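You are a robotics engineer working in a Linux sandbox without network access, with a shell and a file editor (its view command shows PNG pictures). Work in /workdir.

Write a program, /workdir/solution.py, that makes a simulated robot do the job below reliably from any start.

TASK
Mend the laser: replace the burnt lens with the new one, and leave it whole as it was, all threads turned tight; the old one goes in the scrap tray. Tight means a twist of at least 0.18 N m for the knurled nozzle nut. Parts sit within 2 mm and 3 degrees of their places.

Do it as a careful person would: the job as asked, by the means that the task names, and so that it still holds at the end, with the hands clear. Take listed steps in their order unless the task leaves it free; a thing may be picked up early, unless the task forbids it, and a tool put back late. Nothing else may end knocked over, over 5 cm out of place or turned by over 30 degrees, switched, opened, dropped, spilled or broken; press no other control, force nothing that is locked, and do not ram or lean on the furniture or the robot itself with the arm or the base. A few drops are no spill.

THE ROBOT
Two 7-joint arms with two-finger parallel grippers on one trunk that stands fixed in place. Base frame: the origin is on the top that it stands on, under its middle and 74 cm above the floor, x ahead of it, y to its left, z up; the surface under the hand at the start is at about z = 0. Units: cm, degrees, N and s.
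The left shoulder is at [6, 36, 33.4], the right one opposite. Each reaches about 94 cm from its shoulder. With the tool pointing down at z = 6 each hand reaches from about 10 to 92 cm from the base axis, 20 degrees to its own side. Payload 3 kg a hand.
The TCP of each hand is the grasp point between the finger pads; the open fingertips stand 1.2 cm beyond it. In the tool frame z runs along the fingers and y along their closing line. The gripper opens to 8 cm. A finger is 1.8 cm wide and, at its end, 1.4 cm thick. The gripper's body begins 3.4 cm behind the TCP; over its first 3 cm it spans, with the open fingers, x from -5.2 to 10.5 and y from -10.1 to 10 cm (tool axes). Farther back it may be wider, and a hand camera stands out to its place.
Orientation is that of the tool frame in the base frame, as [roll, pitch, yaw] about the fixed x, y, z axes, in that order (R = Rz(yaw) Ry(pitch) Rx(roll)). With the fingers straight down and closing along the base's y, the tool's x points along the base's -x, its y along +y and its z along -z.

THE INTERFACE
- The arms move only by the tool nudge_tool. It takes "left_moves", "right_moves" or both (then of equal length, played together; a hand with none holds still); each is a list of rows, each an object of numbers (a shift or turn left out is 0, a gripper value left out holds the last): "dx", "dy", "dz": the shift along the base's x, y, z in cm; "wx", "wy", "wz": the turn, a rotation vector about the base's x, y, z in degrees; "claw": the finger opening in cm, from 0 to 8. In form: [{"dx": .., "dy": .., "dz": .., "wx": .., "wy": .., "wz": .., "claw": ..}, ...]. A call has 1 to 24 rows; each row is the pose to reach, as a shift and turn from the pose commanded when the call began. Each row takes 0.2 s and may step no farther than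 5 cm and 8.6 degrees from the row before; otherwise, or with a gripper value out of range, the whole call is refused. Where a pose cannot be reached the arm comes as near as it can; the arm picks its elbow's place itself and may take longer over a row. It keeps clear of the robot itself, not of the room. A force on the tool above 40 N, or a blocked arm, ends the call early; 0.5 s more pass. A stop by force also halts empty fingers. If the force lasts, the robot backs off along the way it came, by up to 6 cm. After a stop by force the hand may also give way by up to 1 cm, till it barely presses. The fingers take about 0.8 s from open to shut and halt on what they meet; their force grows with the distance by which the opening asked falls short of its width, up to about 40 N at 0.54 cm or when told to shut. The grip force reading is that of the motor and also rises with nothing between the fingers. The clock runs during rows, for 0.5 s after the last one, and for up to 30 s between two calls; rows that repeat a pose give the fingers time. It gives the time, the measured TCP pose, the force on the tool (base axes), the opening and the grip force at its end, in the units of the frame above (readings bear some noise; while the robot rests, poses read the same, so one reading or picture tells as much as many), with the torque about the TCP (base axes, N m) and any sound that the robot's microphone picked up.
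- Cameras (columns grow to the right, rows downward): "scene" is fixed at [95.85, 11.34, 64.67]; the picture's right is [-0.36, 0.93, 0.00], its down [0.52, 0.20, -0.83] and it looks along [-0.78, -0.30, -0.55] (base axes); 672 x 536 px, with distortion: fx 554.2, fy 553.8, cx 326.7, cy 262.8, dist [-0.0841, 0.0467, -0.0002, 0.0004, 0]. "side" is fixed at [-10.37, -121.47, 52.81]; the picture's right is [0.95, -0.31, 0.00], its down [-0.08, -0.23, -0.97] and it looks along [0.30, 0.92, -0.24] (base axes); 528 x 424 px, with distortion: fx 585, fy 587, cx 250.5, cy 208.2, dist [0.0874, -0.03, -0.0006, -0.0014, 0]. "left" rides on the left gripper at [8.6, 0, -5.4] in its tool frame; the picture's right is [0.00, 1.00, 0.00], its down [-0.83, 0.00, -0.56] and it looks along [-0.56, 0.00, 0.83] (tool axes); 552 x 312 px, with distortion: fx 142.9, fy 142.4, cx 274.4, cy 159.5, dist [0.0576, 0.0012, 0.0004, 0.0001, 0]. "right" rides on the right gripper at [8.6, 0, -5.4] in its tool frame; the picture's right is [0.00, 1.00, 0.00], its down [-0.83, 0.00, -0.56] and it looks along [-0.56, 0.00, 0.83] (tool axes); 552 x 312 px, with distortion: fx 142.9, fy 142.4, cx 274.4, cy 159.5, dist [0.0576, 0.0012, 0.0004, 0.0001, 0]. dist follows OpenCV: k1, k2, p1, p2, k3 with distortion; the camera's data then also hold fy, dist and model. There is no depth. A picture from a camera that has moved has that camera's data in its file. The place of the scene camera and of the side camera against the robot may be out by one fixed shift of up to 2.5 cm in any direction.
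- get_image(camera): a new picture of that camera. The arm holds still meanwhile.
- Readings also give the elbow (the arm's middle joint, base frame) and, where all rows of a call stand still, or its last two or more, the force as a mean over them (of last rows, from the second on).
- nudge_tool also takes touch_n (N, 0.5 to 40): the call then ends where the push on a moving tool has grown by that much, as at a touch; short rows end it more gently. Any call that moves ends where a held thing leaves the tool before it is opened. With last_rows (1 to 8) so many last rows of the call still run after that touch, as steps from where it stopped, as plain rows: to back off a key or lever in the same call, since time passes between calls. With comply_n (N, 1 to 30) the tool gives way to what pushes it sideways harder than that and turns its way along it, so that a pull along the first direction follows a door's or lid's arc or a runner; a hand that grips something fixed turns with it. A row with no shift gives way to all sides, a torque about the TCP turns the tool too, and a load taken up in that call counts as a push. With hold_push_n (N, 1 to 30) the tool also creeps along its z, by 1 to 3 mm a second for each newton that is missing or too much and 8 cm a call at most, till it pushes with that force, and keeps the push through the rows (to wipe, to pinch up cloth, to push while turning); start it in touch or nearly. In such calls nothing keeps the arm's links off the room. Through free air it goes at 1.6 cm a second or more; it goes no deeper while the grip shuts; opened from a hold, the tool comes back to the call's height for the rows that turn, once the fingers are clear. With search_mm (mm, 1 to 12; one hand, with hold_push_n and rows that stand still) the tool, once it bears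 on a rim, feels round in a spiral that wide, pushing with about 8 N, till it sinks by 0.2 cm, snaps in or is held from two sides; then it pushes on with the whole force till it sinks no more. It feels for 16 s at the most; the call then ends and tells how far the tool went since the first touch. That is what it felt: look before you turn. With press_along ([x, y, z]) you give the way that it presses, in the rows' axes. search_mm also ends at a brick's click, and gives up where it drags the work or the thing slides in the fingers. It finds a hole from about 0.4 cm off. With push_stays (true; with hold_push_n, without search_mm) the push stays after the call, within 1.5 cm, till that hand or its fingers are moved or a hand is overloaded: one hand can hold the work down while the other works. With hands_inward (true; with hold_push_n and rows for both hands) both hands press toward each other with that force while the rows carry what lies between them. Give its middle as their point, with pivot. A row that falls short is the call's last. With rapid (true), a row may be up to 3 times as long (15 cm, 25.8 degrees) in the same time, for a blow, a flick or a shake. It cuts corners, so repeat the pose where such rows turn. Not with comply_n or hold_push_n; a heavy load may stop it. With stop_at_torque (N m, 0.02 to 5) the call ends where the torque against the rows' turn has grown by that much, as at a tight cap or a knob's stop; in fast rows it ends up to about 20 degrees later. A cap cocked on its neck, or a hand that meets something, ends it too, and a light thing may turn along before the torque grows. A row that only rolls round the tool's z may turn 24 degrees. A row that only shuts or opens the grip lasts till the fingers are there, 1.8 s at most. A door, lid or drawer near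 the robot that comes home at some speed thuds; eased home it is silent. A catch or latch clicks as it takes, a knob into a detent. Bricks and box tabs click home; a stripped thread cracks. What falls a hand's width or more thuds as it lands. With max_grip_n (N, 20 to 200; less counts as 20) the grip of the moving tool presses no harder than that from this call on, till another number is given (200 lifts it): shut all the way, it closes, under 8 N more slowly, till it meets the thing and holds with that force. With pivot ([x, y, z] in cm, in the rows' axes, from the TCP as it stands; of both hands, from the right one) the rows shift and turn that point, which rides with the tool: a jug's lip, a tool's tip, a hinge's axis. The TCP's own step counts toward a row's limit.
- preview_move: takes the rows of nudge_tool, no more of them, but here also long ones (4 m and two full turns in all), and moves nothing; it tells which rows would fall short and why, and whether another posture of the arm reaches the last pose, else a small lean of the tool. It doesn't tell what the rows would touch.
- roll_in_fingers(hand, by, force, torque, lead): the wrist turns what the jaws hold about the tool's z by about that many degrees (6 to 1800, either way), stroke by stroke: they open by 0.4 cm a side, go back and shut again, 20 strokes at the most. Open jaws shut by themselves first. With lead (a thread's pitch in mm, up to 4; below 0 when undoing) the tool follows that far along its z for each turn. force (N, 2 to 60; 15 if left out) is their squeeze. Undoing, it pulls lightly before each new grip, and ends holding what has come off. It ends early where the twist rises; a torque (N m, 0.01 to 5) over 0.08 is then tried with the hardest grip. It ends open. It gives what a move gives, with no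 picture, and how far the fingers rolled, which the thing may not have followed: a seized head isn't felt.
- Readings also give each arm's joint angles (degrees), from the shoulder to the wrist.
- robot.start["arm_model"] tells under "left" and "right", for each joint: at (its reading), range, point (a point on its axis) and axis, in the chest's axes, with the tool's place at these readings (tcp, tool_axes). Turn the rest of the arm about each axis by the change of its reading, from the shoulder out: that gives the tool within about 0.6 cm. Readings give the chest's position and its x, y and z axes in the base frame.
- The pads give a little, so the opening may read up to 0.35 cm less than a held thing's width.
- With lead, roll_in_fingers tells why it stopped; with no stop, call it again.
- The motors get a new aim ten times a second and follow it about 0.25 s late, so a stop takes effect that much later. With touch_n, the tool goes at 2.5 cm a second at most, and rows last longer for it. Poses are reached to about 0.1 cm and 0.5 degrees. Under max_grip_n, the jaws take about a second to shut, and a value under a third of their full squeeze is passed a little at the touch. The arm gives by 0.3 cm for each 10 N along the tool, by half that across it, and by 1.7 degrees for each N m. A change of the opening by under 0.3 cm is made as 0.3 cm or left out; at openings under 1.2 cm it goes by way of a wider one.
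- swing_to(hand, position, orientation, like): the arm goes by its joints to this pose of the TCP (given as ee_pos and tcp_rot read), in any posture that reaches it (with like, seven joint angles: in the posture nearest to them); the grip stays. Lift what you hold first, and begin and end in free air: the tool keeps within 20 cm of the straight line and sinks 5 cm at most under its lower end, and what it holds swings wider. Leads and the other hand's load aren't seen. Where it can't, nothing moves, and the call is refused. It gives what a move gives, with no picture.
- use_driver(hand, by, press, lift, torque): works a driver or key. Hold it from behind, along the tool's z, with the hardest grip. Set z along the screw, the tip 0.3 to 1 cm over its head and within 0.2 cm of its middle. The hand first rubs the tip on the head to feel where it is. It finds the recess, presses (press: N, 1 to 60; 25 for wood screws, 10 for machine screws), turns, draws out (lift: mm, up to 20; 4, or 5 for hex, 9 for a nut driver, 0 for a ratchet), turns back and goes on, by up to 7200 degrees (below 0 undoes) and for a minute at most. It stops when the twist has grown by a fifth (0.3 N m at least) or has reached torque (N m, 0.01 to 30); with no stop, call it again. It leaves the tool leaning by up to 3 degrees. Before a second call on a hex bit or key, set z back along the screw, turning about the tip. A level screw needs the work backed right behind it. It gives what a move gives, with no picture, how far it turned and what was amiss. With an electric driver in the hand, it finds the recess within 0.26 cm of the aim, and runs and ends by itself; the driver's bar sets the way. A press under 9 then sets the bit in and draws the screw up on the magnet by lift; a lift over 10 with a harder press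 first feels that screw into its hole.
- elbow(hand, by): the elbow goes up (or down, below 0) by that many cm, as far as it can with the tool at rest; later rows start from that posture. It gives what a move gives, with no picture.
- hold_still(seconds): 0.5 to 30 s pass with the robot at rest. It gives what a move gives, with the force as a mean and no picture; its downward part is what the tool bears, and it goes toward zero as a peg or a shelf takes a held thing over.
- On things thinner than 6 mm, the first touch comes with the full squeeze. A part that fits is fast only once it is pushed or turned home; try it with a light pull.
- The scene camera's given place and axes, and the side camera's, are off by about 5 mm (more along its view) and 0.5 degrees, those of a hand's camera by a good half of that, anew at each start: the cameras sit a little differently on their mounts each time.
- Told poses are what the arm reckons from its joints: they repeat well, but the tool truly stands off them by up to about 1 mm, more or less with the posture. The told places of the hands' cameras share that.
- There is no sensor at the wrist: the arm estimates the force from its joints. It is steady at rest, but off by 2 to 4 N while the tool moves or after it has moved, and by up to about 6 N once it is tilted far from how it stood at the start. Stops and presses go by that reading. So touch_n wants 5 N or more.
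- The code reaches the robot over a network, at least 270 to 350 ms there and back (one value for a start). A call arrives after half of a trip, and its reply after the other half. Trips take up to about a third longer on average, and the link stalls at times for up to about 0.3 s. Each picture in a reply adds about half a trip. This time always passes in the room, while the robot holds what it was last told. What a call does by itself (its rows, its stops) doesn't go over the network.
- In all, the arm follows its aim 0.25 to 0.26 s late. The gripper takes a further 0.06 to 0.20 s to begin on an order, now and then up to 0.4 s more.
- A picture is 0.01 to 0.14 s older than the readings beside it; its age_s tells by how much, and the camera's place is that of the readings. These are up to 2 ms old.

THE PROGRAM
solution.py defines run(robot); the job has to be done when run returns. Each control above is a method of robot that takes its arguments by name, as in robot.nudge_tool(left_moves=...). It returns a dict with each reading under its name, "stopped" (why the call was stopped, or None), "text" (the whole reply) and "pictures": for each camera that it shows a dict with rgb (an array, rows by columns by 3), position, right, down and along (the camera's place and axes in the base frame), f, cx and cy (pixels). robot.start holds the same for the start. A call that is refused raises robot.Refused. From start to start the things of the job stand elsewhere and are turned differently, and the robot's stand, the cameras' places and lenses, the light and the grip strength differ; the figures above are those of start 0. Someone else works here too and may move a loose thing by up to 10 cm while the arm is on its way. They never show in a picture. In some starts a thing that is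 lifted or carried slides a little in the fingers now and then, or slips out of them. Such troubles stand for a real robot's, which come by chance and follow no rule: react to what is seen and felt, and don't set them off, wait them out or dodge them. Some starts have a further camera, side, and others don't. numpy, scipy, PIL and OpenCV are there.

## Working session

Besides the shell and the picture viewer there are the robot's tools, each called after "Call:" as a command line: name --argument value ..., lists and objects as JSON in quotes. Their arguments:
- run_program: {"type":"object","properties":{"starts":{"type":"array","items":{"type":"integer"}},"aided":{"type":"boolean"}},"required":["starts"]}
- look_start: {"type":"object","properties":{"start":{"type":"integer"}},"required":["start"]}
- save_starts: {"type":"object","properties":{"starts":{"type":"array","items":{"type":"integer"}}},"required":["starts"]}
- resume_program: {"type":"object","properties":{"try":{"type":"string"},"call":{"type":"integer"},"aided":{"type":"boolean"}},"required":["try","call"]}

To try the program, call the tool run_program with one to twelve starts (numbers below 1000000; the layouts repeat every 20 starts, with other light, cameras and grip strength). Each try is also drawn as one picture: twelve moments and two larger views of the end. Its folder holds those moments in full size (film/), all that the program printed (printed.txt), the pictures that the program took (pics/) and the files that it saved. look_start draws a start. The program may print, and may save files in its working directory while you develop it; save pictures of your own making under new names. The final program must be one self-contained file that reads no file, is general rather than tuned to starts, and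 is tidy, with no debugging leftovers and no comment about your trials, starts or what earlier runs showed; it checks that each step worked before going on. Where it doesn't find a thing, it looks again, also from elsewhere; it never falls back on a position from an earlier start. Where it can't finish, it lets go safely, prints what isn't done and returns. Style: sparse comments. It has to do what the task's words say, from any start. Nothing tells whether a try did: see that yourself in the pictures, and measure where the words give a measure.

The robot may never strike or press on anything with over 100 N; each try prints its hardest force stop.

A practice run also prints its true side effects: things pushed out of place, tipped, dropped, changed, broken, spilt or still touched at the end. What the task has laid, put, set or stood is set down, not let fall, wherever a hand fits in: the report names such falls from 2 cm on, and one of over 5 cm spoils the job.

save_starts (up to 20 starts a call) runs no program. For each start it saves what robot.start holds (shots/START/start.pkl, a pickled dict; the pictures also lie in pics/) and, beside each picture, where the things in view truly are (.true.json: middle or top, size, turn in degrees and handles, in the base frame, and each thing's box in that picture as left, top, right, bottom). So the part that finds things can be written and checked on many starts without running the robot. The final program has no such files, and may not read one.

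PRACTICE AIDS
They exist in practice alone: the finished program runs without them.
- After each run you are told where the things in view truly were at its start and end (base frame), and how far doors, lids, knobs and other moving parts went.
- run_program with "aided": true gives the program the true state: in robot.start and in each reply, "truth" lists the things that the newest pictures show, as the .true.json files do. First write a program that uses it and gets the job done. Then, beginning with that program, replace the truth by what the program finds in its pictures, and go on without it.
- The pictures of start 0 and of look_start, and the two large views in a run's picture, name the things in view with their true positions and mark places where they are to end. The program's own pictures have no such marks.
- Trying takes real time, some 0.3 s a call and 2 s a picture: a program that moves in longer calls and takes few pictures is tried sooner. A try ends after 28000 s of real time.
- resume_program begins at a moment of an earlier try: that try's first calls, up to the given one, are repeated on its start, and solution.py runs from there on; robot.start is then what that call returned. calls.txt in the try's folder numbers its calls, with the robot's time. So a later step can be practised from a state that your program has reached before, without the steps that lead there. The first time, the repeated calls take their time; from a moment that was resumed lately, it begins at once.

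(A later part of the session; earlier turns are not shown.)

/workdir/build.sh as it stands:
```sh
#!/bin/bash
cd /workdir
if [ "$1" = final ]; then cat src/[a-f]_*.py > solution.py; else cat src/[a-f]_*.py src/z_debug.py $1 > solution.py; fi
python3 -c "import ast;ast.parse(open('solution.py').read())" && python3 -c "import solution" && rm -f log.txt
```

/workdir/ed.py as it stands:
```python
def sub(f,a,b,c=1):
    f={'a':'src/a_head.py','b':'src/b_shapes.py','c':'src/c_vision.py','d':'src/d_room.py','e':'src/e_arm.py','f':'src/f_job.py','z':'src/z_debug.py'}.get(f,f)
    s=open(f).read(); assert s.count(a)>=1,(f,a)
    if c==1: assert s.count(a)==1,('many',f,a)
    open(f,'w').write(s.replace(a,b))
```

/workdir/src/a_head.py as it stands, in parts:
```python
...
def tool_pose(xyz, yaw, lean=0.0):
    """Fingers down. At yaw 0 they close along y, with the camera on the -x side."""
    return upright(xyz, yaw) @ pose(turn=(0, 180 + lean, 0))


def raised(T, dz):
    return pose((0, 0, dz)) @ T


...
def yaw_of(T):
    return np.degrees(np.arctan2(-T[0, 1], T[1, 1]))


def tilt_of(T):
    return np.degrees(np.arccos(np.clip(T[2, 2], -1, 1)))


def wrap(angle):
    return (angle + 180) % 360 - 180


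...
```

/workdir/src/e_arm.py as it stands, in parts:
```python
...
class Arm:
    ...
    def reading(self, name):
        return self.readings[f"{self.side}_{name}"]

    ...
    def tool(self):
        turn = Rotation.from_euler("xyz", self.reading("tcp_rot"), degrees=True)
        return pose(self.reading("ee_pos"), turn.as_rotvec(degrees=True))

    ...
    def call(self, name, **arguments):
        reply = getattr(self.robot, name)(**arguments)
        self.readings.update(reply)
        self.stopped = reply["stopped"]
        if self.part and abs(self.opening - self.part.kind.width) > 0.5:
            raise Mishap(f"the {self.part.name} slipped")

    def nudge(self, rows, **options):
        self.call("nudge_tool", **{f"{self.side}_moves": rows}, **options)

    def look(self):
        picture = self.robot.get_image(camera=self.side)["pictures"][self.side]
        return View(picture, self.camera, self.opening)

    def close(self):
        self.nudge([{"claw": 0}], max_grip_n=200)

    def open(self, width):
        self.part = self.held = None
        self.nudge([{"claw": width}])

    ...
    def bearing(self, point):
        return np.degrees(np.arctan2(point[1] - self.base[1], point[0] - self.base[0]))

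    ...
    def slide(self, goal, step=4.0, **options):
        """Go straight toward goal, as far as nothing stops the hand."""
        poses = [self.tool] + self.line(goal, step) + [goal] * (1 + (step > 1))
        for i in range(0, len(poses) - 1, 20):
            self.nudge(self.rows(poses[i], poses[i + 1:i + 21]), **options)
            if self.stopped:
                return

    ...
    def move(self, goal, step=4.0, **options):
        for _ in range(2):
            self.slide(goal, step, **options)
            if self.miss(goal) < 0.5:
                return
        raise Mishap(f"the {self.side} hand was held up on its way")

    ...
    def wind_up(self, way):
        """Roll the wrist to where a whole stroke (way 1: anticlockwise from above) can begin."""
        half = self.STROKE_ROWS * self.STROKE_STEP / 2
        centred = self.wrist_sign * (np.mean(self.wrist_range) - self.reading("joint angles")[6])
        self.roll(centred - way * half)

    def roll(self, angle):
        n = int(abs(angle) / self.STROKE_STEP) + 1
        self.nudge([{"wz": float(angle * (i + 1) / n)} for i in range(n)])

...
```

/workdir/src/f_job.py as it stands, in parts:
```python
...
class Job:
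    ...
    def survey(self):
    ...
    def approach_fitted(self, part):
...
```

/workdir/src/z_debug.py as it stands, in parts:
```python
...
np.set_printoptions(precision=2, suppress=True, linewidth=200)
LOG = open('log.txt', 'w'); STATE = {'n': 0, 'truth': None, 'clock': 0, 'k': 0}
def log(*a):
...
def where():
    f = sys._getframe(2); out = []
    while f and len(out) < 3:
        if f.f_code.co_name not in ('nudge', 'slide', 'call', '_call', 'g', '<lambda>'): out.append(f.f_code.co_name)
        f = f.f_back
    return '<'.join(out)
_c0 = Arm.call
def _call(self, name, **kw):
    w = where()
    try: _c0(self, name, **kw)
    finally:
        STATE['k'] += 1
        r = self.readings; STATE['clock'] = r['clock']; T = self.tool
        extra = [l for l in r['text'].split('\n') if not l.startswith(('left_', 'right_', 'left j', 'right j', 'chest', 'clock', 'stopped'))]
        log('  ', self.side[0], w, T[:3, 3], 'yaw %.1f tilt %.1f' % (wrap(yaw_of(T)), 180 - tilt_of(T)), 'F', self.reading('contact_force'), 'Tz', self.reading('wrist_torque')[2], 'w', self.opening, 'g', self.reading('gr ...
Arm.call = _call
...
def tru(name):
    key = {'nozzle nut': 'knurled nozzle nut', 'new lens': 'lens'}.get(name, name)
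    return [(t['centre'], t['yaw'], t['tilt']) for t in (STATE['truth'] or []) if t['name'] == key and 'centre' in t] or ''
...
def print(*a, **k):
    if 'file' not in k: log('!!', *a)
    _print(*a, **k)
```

View /workdir/v/m.png

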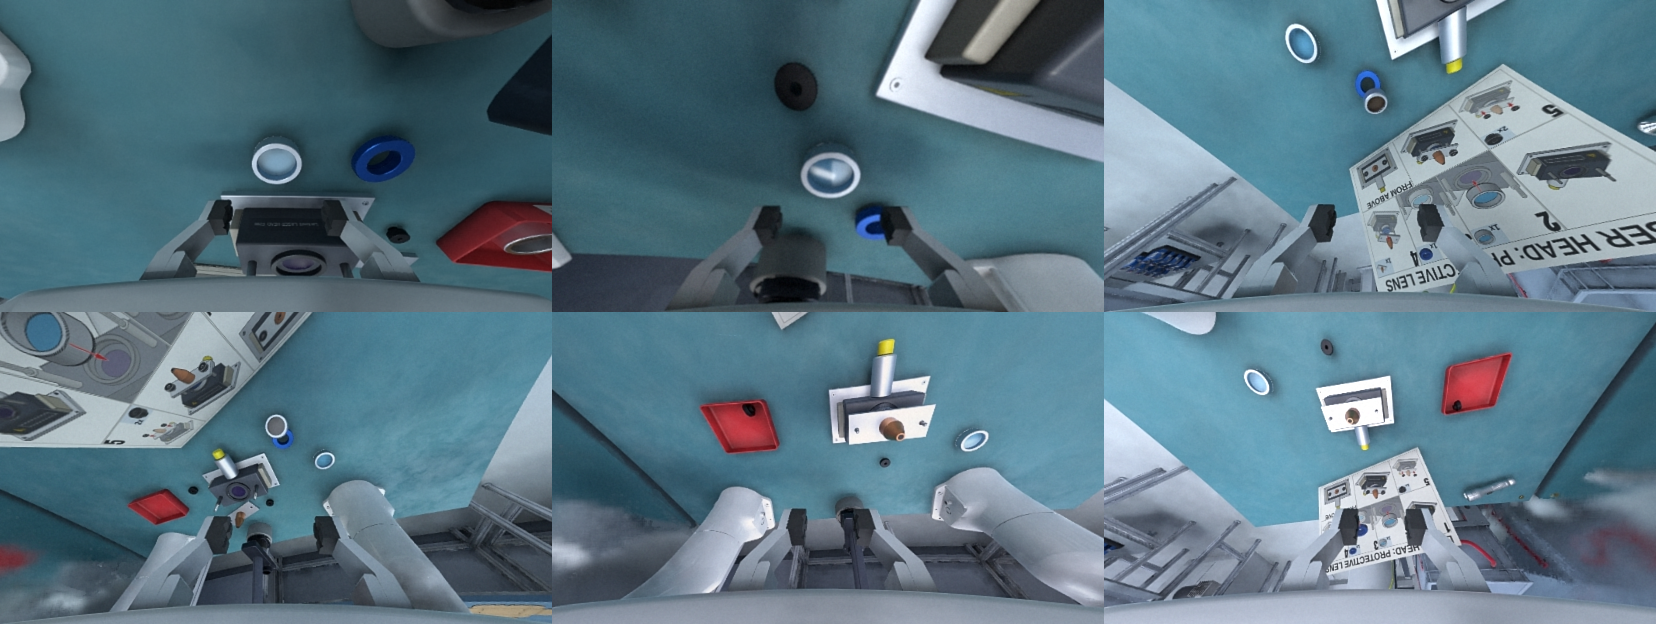

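```bash
cd /workdir && python3 - <<'E'
exec(open('/workdir/ed.py').read())
sub('z',"""'q7', self.reading('joint angles')[6],""","""'q1,3,7', *[round(self.reading('joint angles')[i]) for i in (0, 2, 6)], 'el', np.round(self.reading('elbow')).astype(int),""")
sub('z',"""'chest', 'clock', 'stopped'))]""","""'chest', 'clock', 'stopped', 'head pan', 'stops so far'))]""")
sub('z',"""(self.stopped or '')[:110]""","""(self.stopped or '').split('; the commanded')[0][:110]""")
E
cat > x2.py <<'E'

def run(robot):
    job = Job(robot); job.survey(); arm = job.arm
    def el(tag): print(tag, np.round(arm.reading('joint angles')), arm.reading('elbow'))
    el('after survey')
    arm.call('elbow', hand=arm.side, by=30); el('up 30'); print(arm.stopped, STATE['clock'])
    nut = job.nuts[0]
    job.approach_fitted(nut); el('at nut')
    arm.wind_up(-1); arm.roll(-40); arm.close(); el('wound')
    out = []
    for i in range(8):
        arm.nudge([{'wz': -3.0 * (k + 1)} for k in range(5)] + [{'wz': -15}] * 2)
        out.append(arm.reading('wrist_torque')[2])
    print('tight', out, arm.reading('gripper_force'), [l for l in arm.readings['text'].split('\n') if 'heard' in l])
    arm.look(); print(tru('nozzle nut'))
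    out = []
    for i in range(8):
        arm.nudge([{'wz': 3.0 * (k + 1)} for k in range(5)] + [{'wz': 15}] * 2)
        out.append(arm.reading('wrist_torque')[2])
    arm.look(); print('loosen', out, tru('nozzle nut'))
    out = []
    for i in range(14):
        arm.nudge([{'wz': -3.0 * (k + 1)} for k in range(5)] + [{'wz': -15}] * 2)
        out.append(arm.reading('wrist_torque')[2]); arm.look(); out.append(int(min(tru('nozzle nut'), key=lambda t: t[0][1])[1]))
    print('retight', out, [l for l in arm.readings['text'].split('\n') if 'heard' in l]); el('after')
    arm.open(3.3); arm.move(raised(arm.tool, 12))
    arm.call('elbow', hand=arm.side, by=30); el('up 30')
    spot = job.head[:3, 3] + (4, -20, 0) if arm.side == 'left' else job.head[:3, 3] + (4, 20, 0)
    spot = np.array([40., 6, 0]) if job.head[1, 3] < -8 else spot
    for lean, yaw in ((0, 0), (30, 0), (45, 0), (55, 0), (65, 0), (75, 0), (-20, 180), (-30, 180), (-40, 180)):
        yaw = arm.bearing(spot) + 180 - yaw + 20
        arm.slide(tool_pose(spot + (0, 0, 14), yaw_of(arm.tool)))
        arm.slide(tool_pose(spot + (0, 0, 14), yaw, lean))
        arm.slide(tool_pose(spot + (0, 0, 5.5), yaw, lean), 1, touch_n=8)
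        arm.slide(tool_pose(spot + (0, 0, 0), yaw, lean), 0.15, touch_n=6)
        print(lean, 'tilt %.0f' % (180 - tilt_of(arm.tool)), 'z', arm.tool[2, 3], (arm.stopped or '')[17:70], np.round(arm.reading('joint angles')))
        arm.slide(raised(arm.tool, 8))
E
./build.sh x2.py
```

```text
(no output)
```

Call:
run_program --starts '[4,18]' --aided true

```text
start 4: the program ran to its end; ended at 269 s after 127 calls; force stops 0; side effects: none; picture: runs/013_start4/film.png
truly, at the start (base frame, cm): lens middle [4.7, -20.3, 1.0], turned 161.0 degrees; pressure ring middle [21.0, -11.0, 8.1], turned -90.0 degrees; gas nozzle middle [21.0, -11.0, 12.0], turned -90.0 degrees; knurled nozzle nut middle [21.0, -5.5, 10.6], turned -90.0 degrees; knurled nozzle nut middle [21.0, -16.5, 10.6], turned -90.0 degrees; burnt lens middle [21.0, -11.0, 6.9], turned -90.0 degrees; scrap tray top [21.0, 19.0, 0.4], turned -90.0 degrees; leaflet middle [52.7, 0.3, 13.3], turned -102.0 degrees
truly, at the end (base frame, cm): lens middle [4.7, -20.3, 1.0], turned 161.0 degrees; pressure ring middle [21.0, -11.0, 8.1], turned -90.0 degrees; gas nozzle middle [21.0, -11.0, 12.0], turned -90.0 degrees; knurled nozzle nut middle [21.0, -5.5, 10.6], turned -90.0 degrees; knurled nozzle nut middle [21.0, -16.5, 10.6], turned -129.0 degrees; burnt lens middle [21.0, -11.0, 6.9], turned -90.0 degrees; leaflet middle [52.8, 0.3, 13.3], turned -102.0 degrees; scrap tray middle [21.0, 19.0, 1.4], turned -90.0 degrees; torch middle [58.0, 33.0, 2.2], turned -70.0 degrees
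after survey [ 44.  20.  30. 128. -17.  36. -97.] [15.81, 20.8, 60.6]
up 30 [ 44.  20.  30. 128. -17.  36. -97.] [15.81, 20.8, 60.6]
None 28.1
at nut [ 45.  22.  28. 128. -19.  34. -93.] [16.41, 20.0, 59.89]
wound [ 71.  19.   3. 128.  -1.  32.  46.] [11.52, 18.6, 60.5]
tight [0.33, 0.34, 0.44, 0.48, 0.12, 0.46, 0.18, 0.56] 45.0 []
[([21.0, -5.5, 10.6], -90.0, 0), ([21.0, -16.5, 10.6], -127.0, 0)]
loosen [-0.13, 0.09, -0.06, 0.12, 0.16, 0.2, 0.13, 0.1] [([21.0, -5.5, 10.6], -90.0, 0), ([21.0, -16.5, 10.6], -16.0, 0)]
retight [0.04, -30, 0.07, -45, 0.12, -60, 0.06, -75, 0.27, -90, 0.37, -105, 0.35, -117, 0.39, -126, 0.22, -126, 0.48, -127, 0.35, -127, 0.46, -127, 0.25, -128, 0.69, -128] []
after [  36.   24.   37.  127.  -26.   36. -146.] [18.5, 20.72, 59.43]
up 30 [  28.    9.   47.  125.  -10.   49. -157.] [12.48, 25.71, 63.69]
0 tilt 0 z 5.28 (left hand): the force on the tool changed by as much [  18.   20.   19.  144.  -24.   17. -143.]
30 tilt 30 z 1.53 (left hand): the force on the tool changed by as much [  19.   28.   17.  137. -136.   20.  -35.]
45 tilt 45 z 1.51 (left hand): the force on the tool changed by as much [  20.   27.   21.  144. -149.   40.  -20.]
55 tilt 55 z 1.69 (left hand): the force on the tool changed by as much [  20.   29.   24.  148. -152.   55.  -15.]
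65 tilt 65 z 2.77  (left hand): the force on the tool changed by as muc [  22.   30.   23.  152. -154.   68.  -12.]
75 tilt 75 z 3.87  (left hand): the force on the tool changed by as muc [  27.   33.   21.  154. -154.   84.   -8.]
-20 tilt 20 z 1.48 (left hand): the force on the tool changed by as much [  12.   30.   21.  137. -113.   14.  118.]
-30 tilt 30 z 4.33  (left hand): the arm was blocked (forearm on somethi [ -33.   49.   63.  146. -127.   45.  111.]
-40 tilt 31 z 5.16 (left hand): the arm was blocked (forearm on somethin [ -34.   49.   65.  146. -127.   46.  110.]

start 18: the program ran to its end; ended at 274 s after 128 calls; force stops 0; side effects: none; picture: runs/013_start18/film.png
truly, at the start (base frame, cm): lens middle [22.0, -19.9, 1.0], turned 33.0 degrees; pressure ring middle [31.0, -11.0, 8.1], turned -90.0 degrees; gas nozzle middle [31.0, -11.0, 12.0], turned -90.0 degrees; knurled nozzle nut middle [31.0, -5.5, 10.6], turned -90.0 degrees; knurled nozzle nut middle [31.0, -16.5, 10.6], turned -90.0 degrees; burnt lens middle [31.0, -11.0, 6.9], turned -90.0 degrees; scrap tray top [31.0, 19.0, 0.4], turned -90.0 degrees; leaflet middle [61.2, -13.7, 13.3], turned -92.0 degrees; torch middle [68.0, 33.0, 2.2], turned -70.0 degrees; scrap tray middle [31.0, 19.0, 1.4], turned -90.0 degrees
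truly, at the end (base frame, cm): lens middle [22.0, -19.9, 1.0], turned 33.0 degrees; pressure ring middle [31.0, -11.0, 8.1], turned -90.0 degrees; gas nozzle middle [31.0, -11.0, 12.0], turned -90.0 degrees; knurled nozzle nut middle [31.0, -5.5, 10.6], turned -90.0 degrees; knurled nozzle nut middle [31.0, -16.5, 10.6], turned -122.0 degrees; burnt lens middle [31.0, -11.0, 6.9], turned -90.0 degrees; scrap tray top [31.0, 19.0, 0.4], turned -90.0 degrees; scrap tray middle [31.0, 19.0, 1.4], turned -90.0 degrees; leaflet middle [61.2, -13.7, 13.3], turned -92.0 degrees; torch middle [68.0, 33.0, 2.2], turned -70.0 degrees
after survey [  50.   23.   14.  120.   -9.   38. -108.] [16.91, 19.59, 59.5]
up 30 [  51.   23.   14.  120.   -9.   38. -107.] [16.91, 19.59, 59.5]
None 27.3
at nut [  50.   24.   14.  121.  -10.   36. -108.] [17.51, 19.1, 58.91]
wound [ 80.  25. -16. 120.  11.  36.  45.] [11.7, 16.21, 58.8]
tight [0.16, 0.31, 0.34, 0.0, 0.26, 0.17, 0.22, 0.09] 33.8 []
[([31.0, -5.5, 10.6], -90.0, 0), ([31.0, -16.5, 10.6], -122.0, 0)]
loosen [-0.04, 0.05, -0.02, 0.05, -0.03, -0.11, 0.02, 0.09] [([31.0, -5.5, 10.6], -90.0, 0), ([31.0, -16.5, 10.6], -1.0, 0)]
retight [0.05, -15, 0.01, -29, 0.18, -44, 0.15, -59, 0.05, -74, 0.11, -88, 0.13, -103, 0.22, -115, 0.21, -121, 0.12, -121, 0.38, -121, 0.05, -122, 0.19, -122, 0.12, -122] []
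after [  42.   26.   22.  120.  -16.   37. -147.] [19.2, 19.8, 58.5]
up 30 [  38.   13.   28.  118.   -8.   50. -153.] [14.9, 24.31, 62.5]
0 tilt 0 z 1.23  (left hand): the force on the tool changed by as muc [  31.   26.    7.  143.  -16.   12. -148.]
30 tilt 30 z 1.53  (left hand): the force on the tool changed by as muc [  29.   27.    9.  137. -139.   17.  -28.]
45 tilt 45 z 1.54  (left hand): the force on the tool changed by as muc [  30.   26.   13.  144. -150.   38.  -15.]
55 tilt 55 z 1.68 (left hand): the force on the tool changed by as much [  30.   27.   15.  148. -152.   53.  -11.]
65 tilt 65 z 2.83  (left hand): the force on the tool changed by as muc [  31.   29.   16.  151. -153.   68.   -8.]
75 tilt 75 z 3.86  (left hand): the force on the tool changed by as muc [  33.   32.   16.  153. -153.   82.   -6.]
-20 tilt 20 z 1.48  (left hand): the force on the tool changed by as muc [  12.   30.   20.  136. -114.   13.  119.]
-30 tilt 30 z 4.34  (left hand): the arm was blocked (forearm on somethi [ -30.   46.   61.  145. -126.   42.  113.]
-40 tilt 33 z 6.62 (left hand): the arm was blocked (forearm on somethin [ -35.   45.   67.  148. -128.   44.  113.]
```

```bash
cd /workdir && python3 - <<'E'
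exec(open('/workdir/ed.py').read())
sub('z',"""    w = where()
    try: _c0(self, name, **kw)
    finally:
""","""    w = where(); before = (self.tool, self.reading('joint angles'))
    try: _c0(self, name, **kw)
    finally:
        pickle.dump((self.side, name, kw, before, self.tool, self.reading('joint angles'), self.reading('elbow'), self.stopped), CALLS); CALLS.flush()
""")
sub('z',"LOG = open('log.txt', 'w');","LOG = open('log.txt', 'w'); CALLS = open('calls.pkl', 'wb');")
E
sed -i 's/rm -f log.txt/rm -f log.txt calls.pkl/' build.sh
cat > x3.py <<'E'

def run(robot):
    job = Job(robot); job.survey(); arm = job.arm
    nut = job.nuts[0]
    def ny():
        arm.look(); return int(min(tru('nozzle nut'), key=lambda t: t[0][1])[1])
    job.approach_fitted(nut)
    arm.wind_up(-1); arm.roll(-100); arm.close()
    arm.nudge([{'wz': 2.0 * (k + 1)} for k in range(20)], stop_at_torque=0.12); print('break 0.12', bool(arm.stopped), ny(), arm.reading('gripper_force'))
    for step, T in [(4, t) for t in (0.1, 0.15, 0.2, 0.25, 0.3, 0.35, 0.4, 0.5)] + [(12, t) for t in (0.15, 0.2, 0.25, 0.3, 0.35)] + [(24, t) for t in (0.2, 0.3)]:
        y = ny(); back = wrap(-45 - y); back = back + 360 * (back < -90)
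        arm.roll(back)
        arm.nudge([{'claw': 3.25}]); arm.wind_up(-1); arm.roll(-60); arm.close()
        a = yaw_of(arm.tool); y0 = ny()
        arm.nudge([{'wz': -step * (k + 1.0)} for k in range(min(24, 150 // step))], stop_at_torque=T)
        print(step, T, 'stopped' if arm.stopped else 'ran', 'from', y0, 'nut', ny(), 'hand', round(wrap(yaw_of(arm.tool) - a)) + y0, 'Tz', arm.reading('wrist_torque')[2])
    y = ny(); arm.roll(wrap(-45 - y))
    arm.call('roll_in_fingers', hand=arm.side, by=120, force=60, torque=0.18, lead=1); print('rif .18', arm.stopped, ny())
    arm.close(); arm.call('roll_in_fingers', hand=arm.side, by=120, force=60, torque=0.3, lead=1); print('rif .3', arm.stopped, ny())
E
./build.sh x3.py
```

```text
(no output)
```

Call:
run_program --starts '[4,16]' --aided true

```text
start 4: the program ran to its end; ended at 261 s after 171 calls; force stops 0; side effects: none; picture: runs/014_start4/film.png
truly, at the start (base frame, cm): lens middle [4.7, -20.3, 1.0], turned 161.0 degrees; pressure ring middle [21.0, -11.0, 8.1], turned -90.0 degrees; gas nozzle middle [21.0, -11.0, 12.0], turned -90.0 degrees; knurled nozzle nut middle [21.0, -5.5, 10.6], turned -90.0 degrees; knurled nozzle nut middle [21.0, -16.5, 10.6], turned -90.0 degrees; burnt lens middle [21.0, -11.0, 6.9], turned -90.0 degrees; scrap tray top [21.0, 19.0, 0.4], turned -90.0 degrees; leaflet middle [52.7, 0.3, 13.3], turned -102.0 degrees
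truly, at the end (base frame, cm): lens middle [4.7, -20.3, 1.0], turned 161.0 degrees; pressure ring middle [21.0, -11.0, 8.1], turned -90.0 degrees; gas nozzle middle [21.0, -11.0, 12.0], turned -90.0 degrees; knurled nozzle nut middle [21.0, -5.5, 10.6], turned -89.0 degrees; knurled nozzle nut middle [21.0, -16.5, 10.6], turned -114.0 degrees; burnt lens middle [21.0, -11.0, 6.9], turned -90.0 degrees; scrap tray top [21.0, 19.0, 0.4], turned -90.0 degrees; leaflet middle [52.7, 0.3, 13.3], turned -102.0 degrees; scrap tray middle [21.0, 19.0, 1.4], turned -90.0 degrees
break 0.12 True -82 45.0
4 0.1 stopped from -44 nut -67 hand -67 Tz 0.14
4 0.15 stopped from -45 nut -50 hand -50 Tz 0.13
4 0.2 stopped from -46 nut -110 hand -108 Tz 0.22
4 0.25 stopped from -48 nut -106 hand -106 Tz 0.12
4 0.3 stopped from -46 nut -95 hand -95 Tz 0.18
4 0.35 stopped from -45 nut -119 hand -140 Tz 0.28
4 0.4 ran from -45 nut -120 hand -140 Tz 0.5
4 0.5 stopped from -47 nut -118 hand -118 Tz 0.09
12 0.15 stopped from -54 nut -85 hand -86 Tz 0.14
12 0.2 stopped from -45 nut -66 hand -65 Tz 0.2
12 0.25 stopped from -44 nut -103 hand -103 Tz 0.02
12 0.3 stopped from -45 nut -116 hand -134 Tz 0.15
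12 0.35 stopped from -45 nut -115 hand -132 Tz -0.06
24 0.2 stopped from -45 nut -93 hand -93 Tz 0.02
24 0.3 stopped from -45 nut -112 hand -106 Tz 0.22
rif .18 the twist at the wrist rose to the torque asked for -104
rif .3 the twist at the wrist rose to the torque asked for -114

start 16: the program ran to its end; ended at 270 s after 171 calls; force stops 0; side effects: none; picture: runs/014_start16/film.png
truly, at the start (base frame, cm): lens middle [21.0, -24.6, 1.0], turned -130.0 degrees; pressure ring middle [31.0, -11.0, 8.1], turned -90.0 degrees; gas nozzle middle [31.0, -11.0, 12.0], turned -90.0 degrees; knurled nozzle nut middle [31.0, -5.5, 10.6], turned -90.0 degrees; knurled nozzle nut middle [31.0, -16.5, 10.6], turned -90.0 degrees; burnt lens middle [31.0, -11.0, 6.9], turned -90.0 degrees; scrap tray top [31.0, 19.0, 0.4], turned -90.0 degrees; leaflet middle [54.4, -11.4, 13.3], turned -79.0 degrees; scrap tray middle [31.0, 19.0, 1.4], turned -90.0 degrees
truly, at the end (base frame, cm): lens middle [21.0, -24.6, 1.0], turned -130.0 degrees; pressure ring middle [31.0, -11.0, 8.1], turned -90.0 degrees; gas nozzle middle [31.0, -11.0, 12.0], turned -90.0 degrees; knurled nozzle nut middle [31.0, -5.5, 10.6], turned -90.0 degrees; knurled nozzle nut middle [31.0, -16.5, 10.6], turned -122.0 degrees; burnt lens middle [31.0, -11.0, 6.9], turned -90.0 degrees; scrap tray top [31.0, 19.0, 0.4], turned -90.0 degrees; leaflet middle [54.4, -11.4, 13.3], turned -79.0 degrees; scrap tray middle [31.0, 19.0, 1.4], turned -90.0 degrees
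break 0.12 True -88 31.1
4 0.1 stopped from -44 nut -47 hand -47 Tz 0.06
4 0.15 stopped from -45 nut -81 hand -81 Tz 0.06
4 0.2 stopped from -45 nut -112 hand -125 Tz -0.05
4 0.25 stopped from -45 nut -65 hand -66 Tz -0.09
4 0.3 stopped from -45 nut -102 hand -101 Tz -0.1
4 0.35 stopped from -45 nut -116 hand -128 Tz -0.22
4 0.4 stopped from -46 nut -108 hand -117 Tz -0.19
4 0.5 ran from -45 nut -120 hand -141 Tz 0.17
12 0.15 stopped from -59 nut -72 hand -72 Tz 0.15
12 0.2 stopped from -45 nut -120 hand -129 Tz -0.13
12 0.25 stopped from -46 nut -119 hand -127 Tz -0.22
12 0.3 stopped from -45 nut -118 hand -123 Tz -0.27
12 0.35 stopped from -45 nut -121 hand -129 Tz 0.02
24 0.2 stopped from -48 nut -103 hand -110 Tz 0.14
24 0.3 stopped from -45 nut -123 hand -128 Tz -0.01
rif .18 the twist at the wrist rose to the torque asked for -103
rif .3 None -122
```

```bash
cd /workdir && cat > x3.py <<'E'

def run(robot):
    job = Job(robot); job.survey(); arm = job.arm
    nut = job.nuts[0]
    def ny():
        arm.look(); return int(min(tru('nozzle nut'), key=lambda t: t[0][1])[1])
    def tz(n=4):
        out = []
        for _ in range(n):
            arm.call('hold_still', seconds=0.5); out.append(arm.reading('wrist_torque')[2])
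        return out
    job.approach_fitted(nut)
    arm.wind_up(-1); arm.roll(-100); arm.close()
    print('rest', tz(6))
    arm.call('hold_still', seconds=4); print([l for l in arm.readings['text'].split('\n') if l.startswith('left') and ('orce' in l or 'orque' in l)])
    arm.nudge([{'wz': 2.0 * (k + 1)} for k in range(4)]); a = tz(); arm.open(3.25); print('undo 8', a, tz(), ny()); arm.close()
    arm.roll(30); arm.open(3.25); arm.close()
    for turn in (15, 15, 10, 8, 8, 8, 8, 20, 40):
        arm.nudge([{'wz': -turn * (k + 1) / 5} for k in range(5)]); first = arm.reading('wrist_torque')[2]
        a = tz(); arm.open(3.25); b = tz(); print(ny(), first, a, b, 'twist %.2f' % (np.mean(a) - np.mean(b))); arm.close()
    print(arm.reading('gripper_force'))
E
./build.sh x3.py
```

```text
(no output)
```

Call:
run_program --starts '[4,16]' --aided true

```text
start 4: the program ran to its end; ended at 217 s after 157 calls; force stops 0; side effects: wh nut1 is still touched; picture: runs/015_start4/film.png
truly, at the start (base frame, cm): lens middle [4.7, -20.3, 1.0], turned 161.0 degrees; pressure ring middle [21.0, -11.0, 8.1], turned -90.0 degrees; gas nozzle middle [21.0, -11.0, 12.0], turned -90.0 degrees; knurled nozzle nut middle [21.0, -5.5, 10.6], turned -90.0 degrees; knurled nozzle nut middle [21.0, -16.5, 10.6], turned -90.0 degrees; burnt lens middle [21.0, -11.0, 6.9], turned -90.0 degrees; scrap tray top [21.0, 19.0, 0.4], turned -90.0 degrees; leaflet middle [52.7, 0.3, 13.3], turned -102.0 degrees
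truly, at the end (base frame, cm): lens middle [4.7, -20.3, 1.0], turned 161.0 degrees; pressure ring middle [21.0, -11.0, 8.1], turned -90.0 degrees; gas nozzle middle [21.0, -11.0, 12.0], turned -90.0 degrees; knurled nozzle nut middle [21.0, -5.5, 10.6], turned -90.0 degrees; knurled nozzle nut middle [21.0, -16.5, 10.6], turned -127.0 degrees; burnt lens middle [21.0, -11.0, 6.9], turned -90.0 degrees; scrap tray top [21.0, 19.0, 0.4], turned -90.0 degrees; leaflet middle [52.7, 0.3, 13.3], turned -102.0 degrees; scrap tray middle [21.0, 19.0, 1.4], turned -90.0 degrees
rest [0.15, 0.13, 0.14, 0.12, 0.14, 0.16]
['left_contact_force: [1.8, 0.5, -0.5]', 'left_mean force: [1.75, 0.52, -0.51]', 'left_wrist_torque: [-0.03, -0.05, 0.15]', 'left_gripper_force: 45.1']
undo 8 [0.17, 0.18, 0.19, 0.16] [0.26, 0.24, 0.23, 0.23] -82
-67 0.22 [0.17, 0.17, 0.17, 0.15] [0.12, 0.12, 0.11, 0.12] twist 0.05
-82 0.17 [0.15, 0.14, 0.14, 0.14] [0.1, 0.12, 0.1, 0.11] twist 0.04
-92 0.31 [0.28, 0.28, 0.28, 0.3] [0.22, 0.21, 0.2, 0.21] twist 0.08
-100 0.3 [0.19, 0.19, 0.15, 0.17] [0.08, 0.08, 0.08, 0.1] twist 0.09
-108 0.29 [0.29, 0.17, 0.13, 0.14] [0.05, 0.07, 0.07, 0.06] twist 0.12
-115 0.46 [0.36, 0.25, 0.32, 0.27] [0.11, 0.13, 0.14, 0.12] twist 0.17
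-115 0.25 [0.13, 0.1, 0.22, 0.05] [0.07, 0.07, 0.08, 0.09] twist 0.05
-124 0.6 [0.41, 0.35, 0.36, 0.3] [0.18, 0.17, 0.16, 0.15] twist 0.19
-127 0.42 [0.27, 0.15, 0.2, 0.21] [0.05, 0.03, 0.06, 0.05] twist 0.16
44.8

start 16: the program ran to its end; ended at 223 s after 157 calls; force stops 0; side effects: wh nut1 is still touched; picture: runs/015_start16/film.png
truly, at the start (base frame, cm): lens middle [21.0, -24.6, 1.0], turned -130.0 degrees; pressure ring middle [31.0, -11.0, 8.1], turned -90.0 degrees; gas nozzle middle [31.0, -11.0, 12.0], turned -90.0 degrees; knurled nozzle nut middle [31.0, -5.5, 10.6], turned -90.0 degrees; knurled nozzle nut middle [31.0, -16.5, 10.6], turned -90.0 degrees; burnt lens middle [31.0, -11.0, 6.9], turned -90.0 degrees; scrap tray top [31.0, 19.0, 0.4], turned -90.0 degrees; leaflet middle [54.4, -11.4, 13.3], turned -79.0 degrees; scrap tray middle [31.0, 19.0, 1.4], turned -90.0 degrees
truly, at the end (base frame, cm): lens middle [21.0, -24.6, 1.0], turned -130.0 degrees; pressure ring middle [31.0, -11.0, 8.1], turned -90.0 degrees; gas nozzle middle [31.0, -11.0, 12.0], turned -90.0 degrees; knurled nozzle nut middle [31.0, -5.5, 10.6], turned -90.0 degrees; knurled nozzle nut middle [31.0, -16.5, 10.6], turned -120.0 degrees; burnt lens middle [31.0, -11.0, 6.9], turned -90.0 degrees; scrap tray top [31.0, 19.0, 0.4], turned -90.0 degrees; leaflet middle [54.4, -11.4, 13.3], turned -79.0 degrees; scrap tray middle [31.0, 19.0, 1.4], turned -90.0 degrees
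rest [-0.06, -0.04, -0.07, -0.08, -0.08, -0.08]
['left_contact_force: [4.1, 0.2, 0.5]', 'left_mean force: [4.02, 0.18, 0.4]', 'left_wrist_torque: [0.06, -0.07, -0.08]', 'left_gripper_force: 31.1']
undo 8 [-0.05, -0.09, -0.04, -0.04] [-0.06, -0.06, -0.05, -0.07] -81
-66 -0.03 [-0.04, -0.04, -0.05, -0.08] [-0.03, -0.04, -0.03, -0.02] twist -0.02
-81 -0.03 [-0.06, -0.07, -0.03, -0.07] [-0.04, -0.04, -0.02, -0.02] twist -0.03
-91 0.09 [0.03, -0.04, 0.0, -0.01] [-0.02, -0.01, -0.01, -0.02] twist 0.01
-98 0.18 [0.06, 0.06, 0.03, 0.0] [0.02, 0.02, 0.02, 0.02] twist 0.02
-105 0.22 [0.22, 0.16, 0.17, 0.17] [0.08, 0.09, 0.08, 0.08] twist 0.10
-112 0.27 [0.23, 0.15, 0.09, 0.11] [0.04, 0.05, 0.04, 0.03] twist 0.10
-117 0.38 [0.12, 0.03, 0.18, 0.1] [-0.02, -0.01, -0.01, -0.01] twist 0.12
-120 0.06 [0.01, -0.03, -0.11, -0.2] [-0.14, -0.14, -0.15, -0.14] twist 0.06
-120 0.18 [0.05, -0.01, -0.02, 0.07] [-0.05, -0.06, -0.06, -0.06] twist 0.08
30.8
```

```bash
cd /workdir; ls; wc -l src/*; cat build.sh; cat ed.py; cat dev.py
```

```text
build.sh
dev.py
e1.py
e2.py
e3.py
e4.py
e5.py
e6.py
e7.py
e8.py
ed.py
ik.py
lib0.py
mont.py
pics
runs
shots
solution.py
src
start0
t1.py
t2.py
tab.py
v
vis0.py
x1.py
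x2.py
x3.py
   66 src/a_head.py
  110 src/b_shapes.py
  209 src/c_vision.py
   57 src/d_room.py
  180 src/e_arm.py
  582 src/f_job.py
   67 src/z_debug.py
 1271 total
#!/bin/bash
cd /workdir
if [ "$1" = final ]; then cat src/[a-f]_*.py > solution.py; else cat src/[a-f]_*.py src/z_debug.py $1 > solution.py; fi
python3 -c "import ast;ast.parse(open('solution.py').read())" && python3 -c "import solution" && rm -f log.txt calls.pkl
def sub(f,a,b,c=1):
    f={'a':'src/a_head.py','b':'src/b_shapes.py','c':'src/c_vision.py','d':'src/d_room.py','e':'src/e_arm.py','f':'src/f_job.py','z':'src/z_debug.py'}.get(f,f)
    s=open(f).read(); assert s.count(a)>=1,(f,a)
    if c==1: assert s.count(a)==1,('many',f,a)
    open(f,'w').write(s.replace(a,b))
import sys,pickle,glob,time,json
src=''.join(open(f).read() for f in sorted(glob.glob('/workdir/src/[a-d]_*.py')))
exec(src)
np.set_printoptions(precision=3,suppress=True,linewidth=200)
MOUNT=np.eye(4); a_=np.arctan2(0.56,0.8285)
MOUNT[:3]=np.array([[0,1,0],[-np.cos(a_),0,-np.sin(a_)],[-np.sin(a_),0,np.cos(a_)],[8.6,0,-5.4]]).T
def mkview(run,name,cam,opening=8.0,side='left'):
    d=pickle.load(open(f'/workdir/runs/{run}/{name}.pkl','rb')); p=d['pictures'][side]
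    T=np.eye(4); T[:3]=np.array([p[k] for k in ("right","down","along","position")]).T
    v=View(p,cam,T@inv(MOUNT),opening); v.truth=d.get('truth'); v.raw=p['rgb']; return v
def overlay(v,pieces,T,others=(),sc=4,pad=14,box=None):
    P,D=visible_outline(v,pieces,T,others); uv=v.project(apply(T,P))
    lo=np.maximum(uv.min(0)-pad,0).astype(int); hi=np.minimum(uv.max(0)+pad,v.size).astype(int)
    if box is not None: lo,hi=np.array(box[:2]),np.array(box[2:])
    im=v.raw[lo[1]:hi[1],lo[0]:hi[0],::-1].copy()
    im[~v.open[lo[1]:hi[1],lo[0]:hi[0]],2]+=20
    im=cv2.resize(im,None,fx=sc,fy=sc,interpolation=cv2.INTER_CUBIC)
    for u in (uv-lo+0.5)*sc-0.5: cv2.circle(im,tuple(np.rint(u).astype(int)),1,(0,0,255),-1)
    return im
def tile(ims,cols,out='/workdir/v/m.png'):
    h=max(i.shape[0] for i in ims); w=max(i.shape[1] for i in ims)
    ims=[np.pad(i,((0,h-i.shape[0]),(0,w-i.shape[1]),(0,0))) for i in ims]
    while len(ims)%cols: ims.append(ims[0]*0)
    cv2.imwrite(out,np.vstack([np.hstack(ims[k:k+cols]) for k in range(0,len(ims),cols)]))
def lv(run,n,cam=None):
    d=pickle.load(open(f'/workdir/runs/{run}/v{n:03d}.pkl','rb'))
    if cam is None:
        cam=Camera(d.get('mount',MOUNT)); cam.error=np.array(d['error']); cam.table=d['table']
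    v=View(d['picture'],cam,d['opening']); v.raw=d['picture']['rgb']; v.d=d; v.truth=d['truth']; return v
def show(vs,cols=2,sc=1.5,box=None):
    ims=[]
    for v in vs:
        im=v.raw[...,::-1]
        if box: im=im[box[1]:box[3],box[0]:box[2]]
        ims.append(cv2.resize(np.ascontiguousarray(im),None,fx=sc,fy=sc,interpolation=cv2.INTER_CUBIC))
    tile(ims,cols)
```

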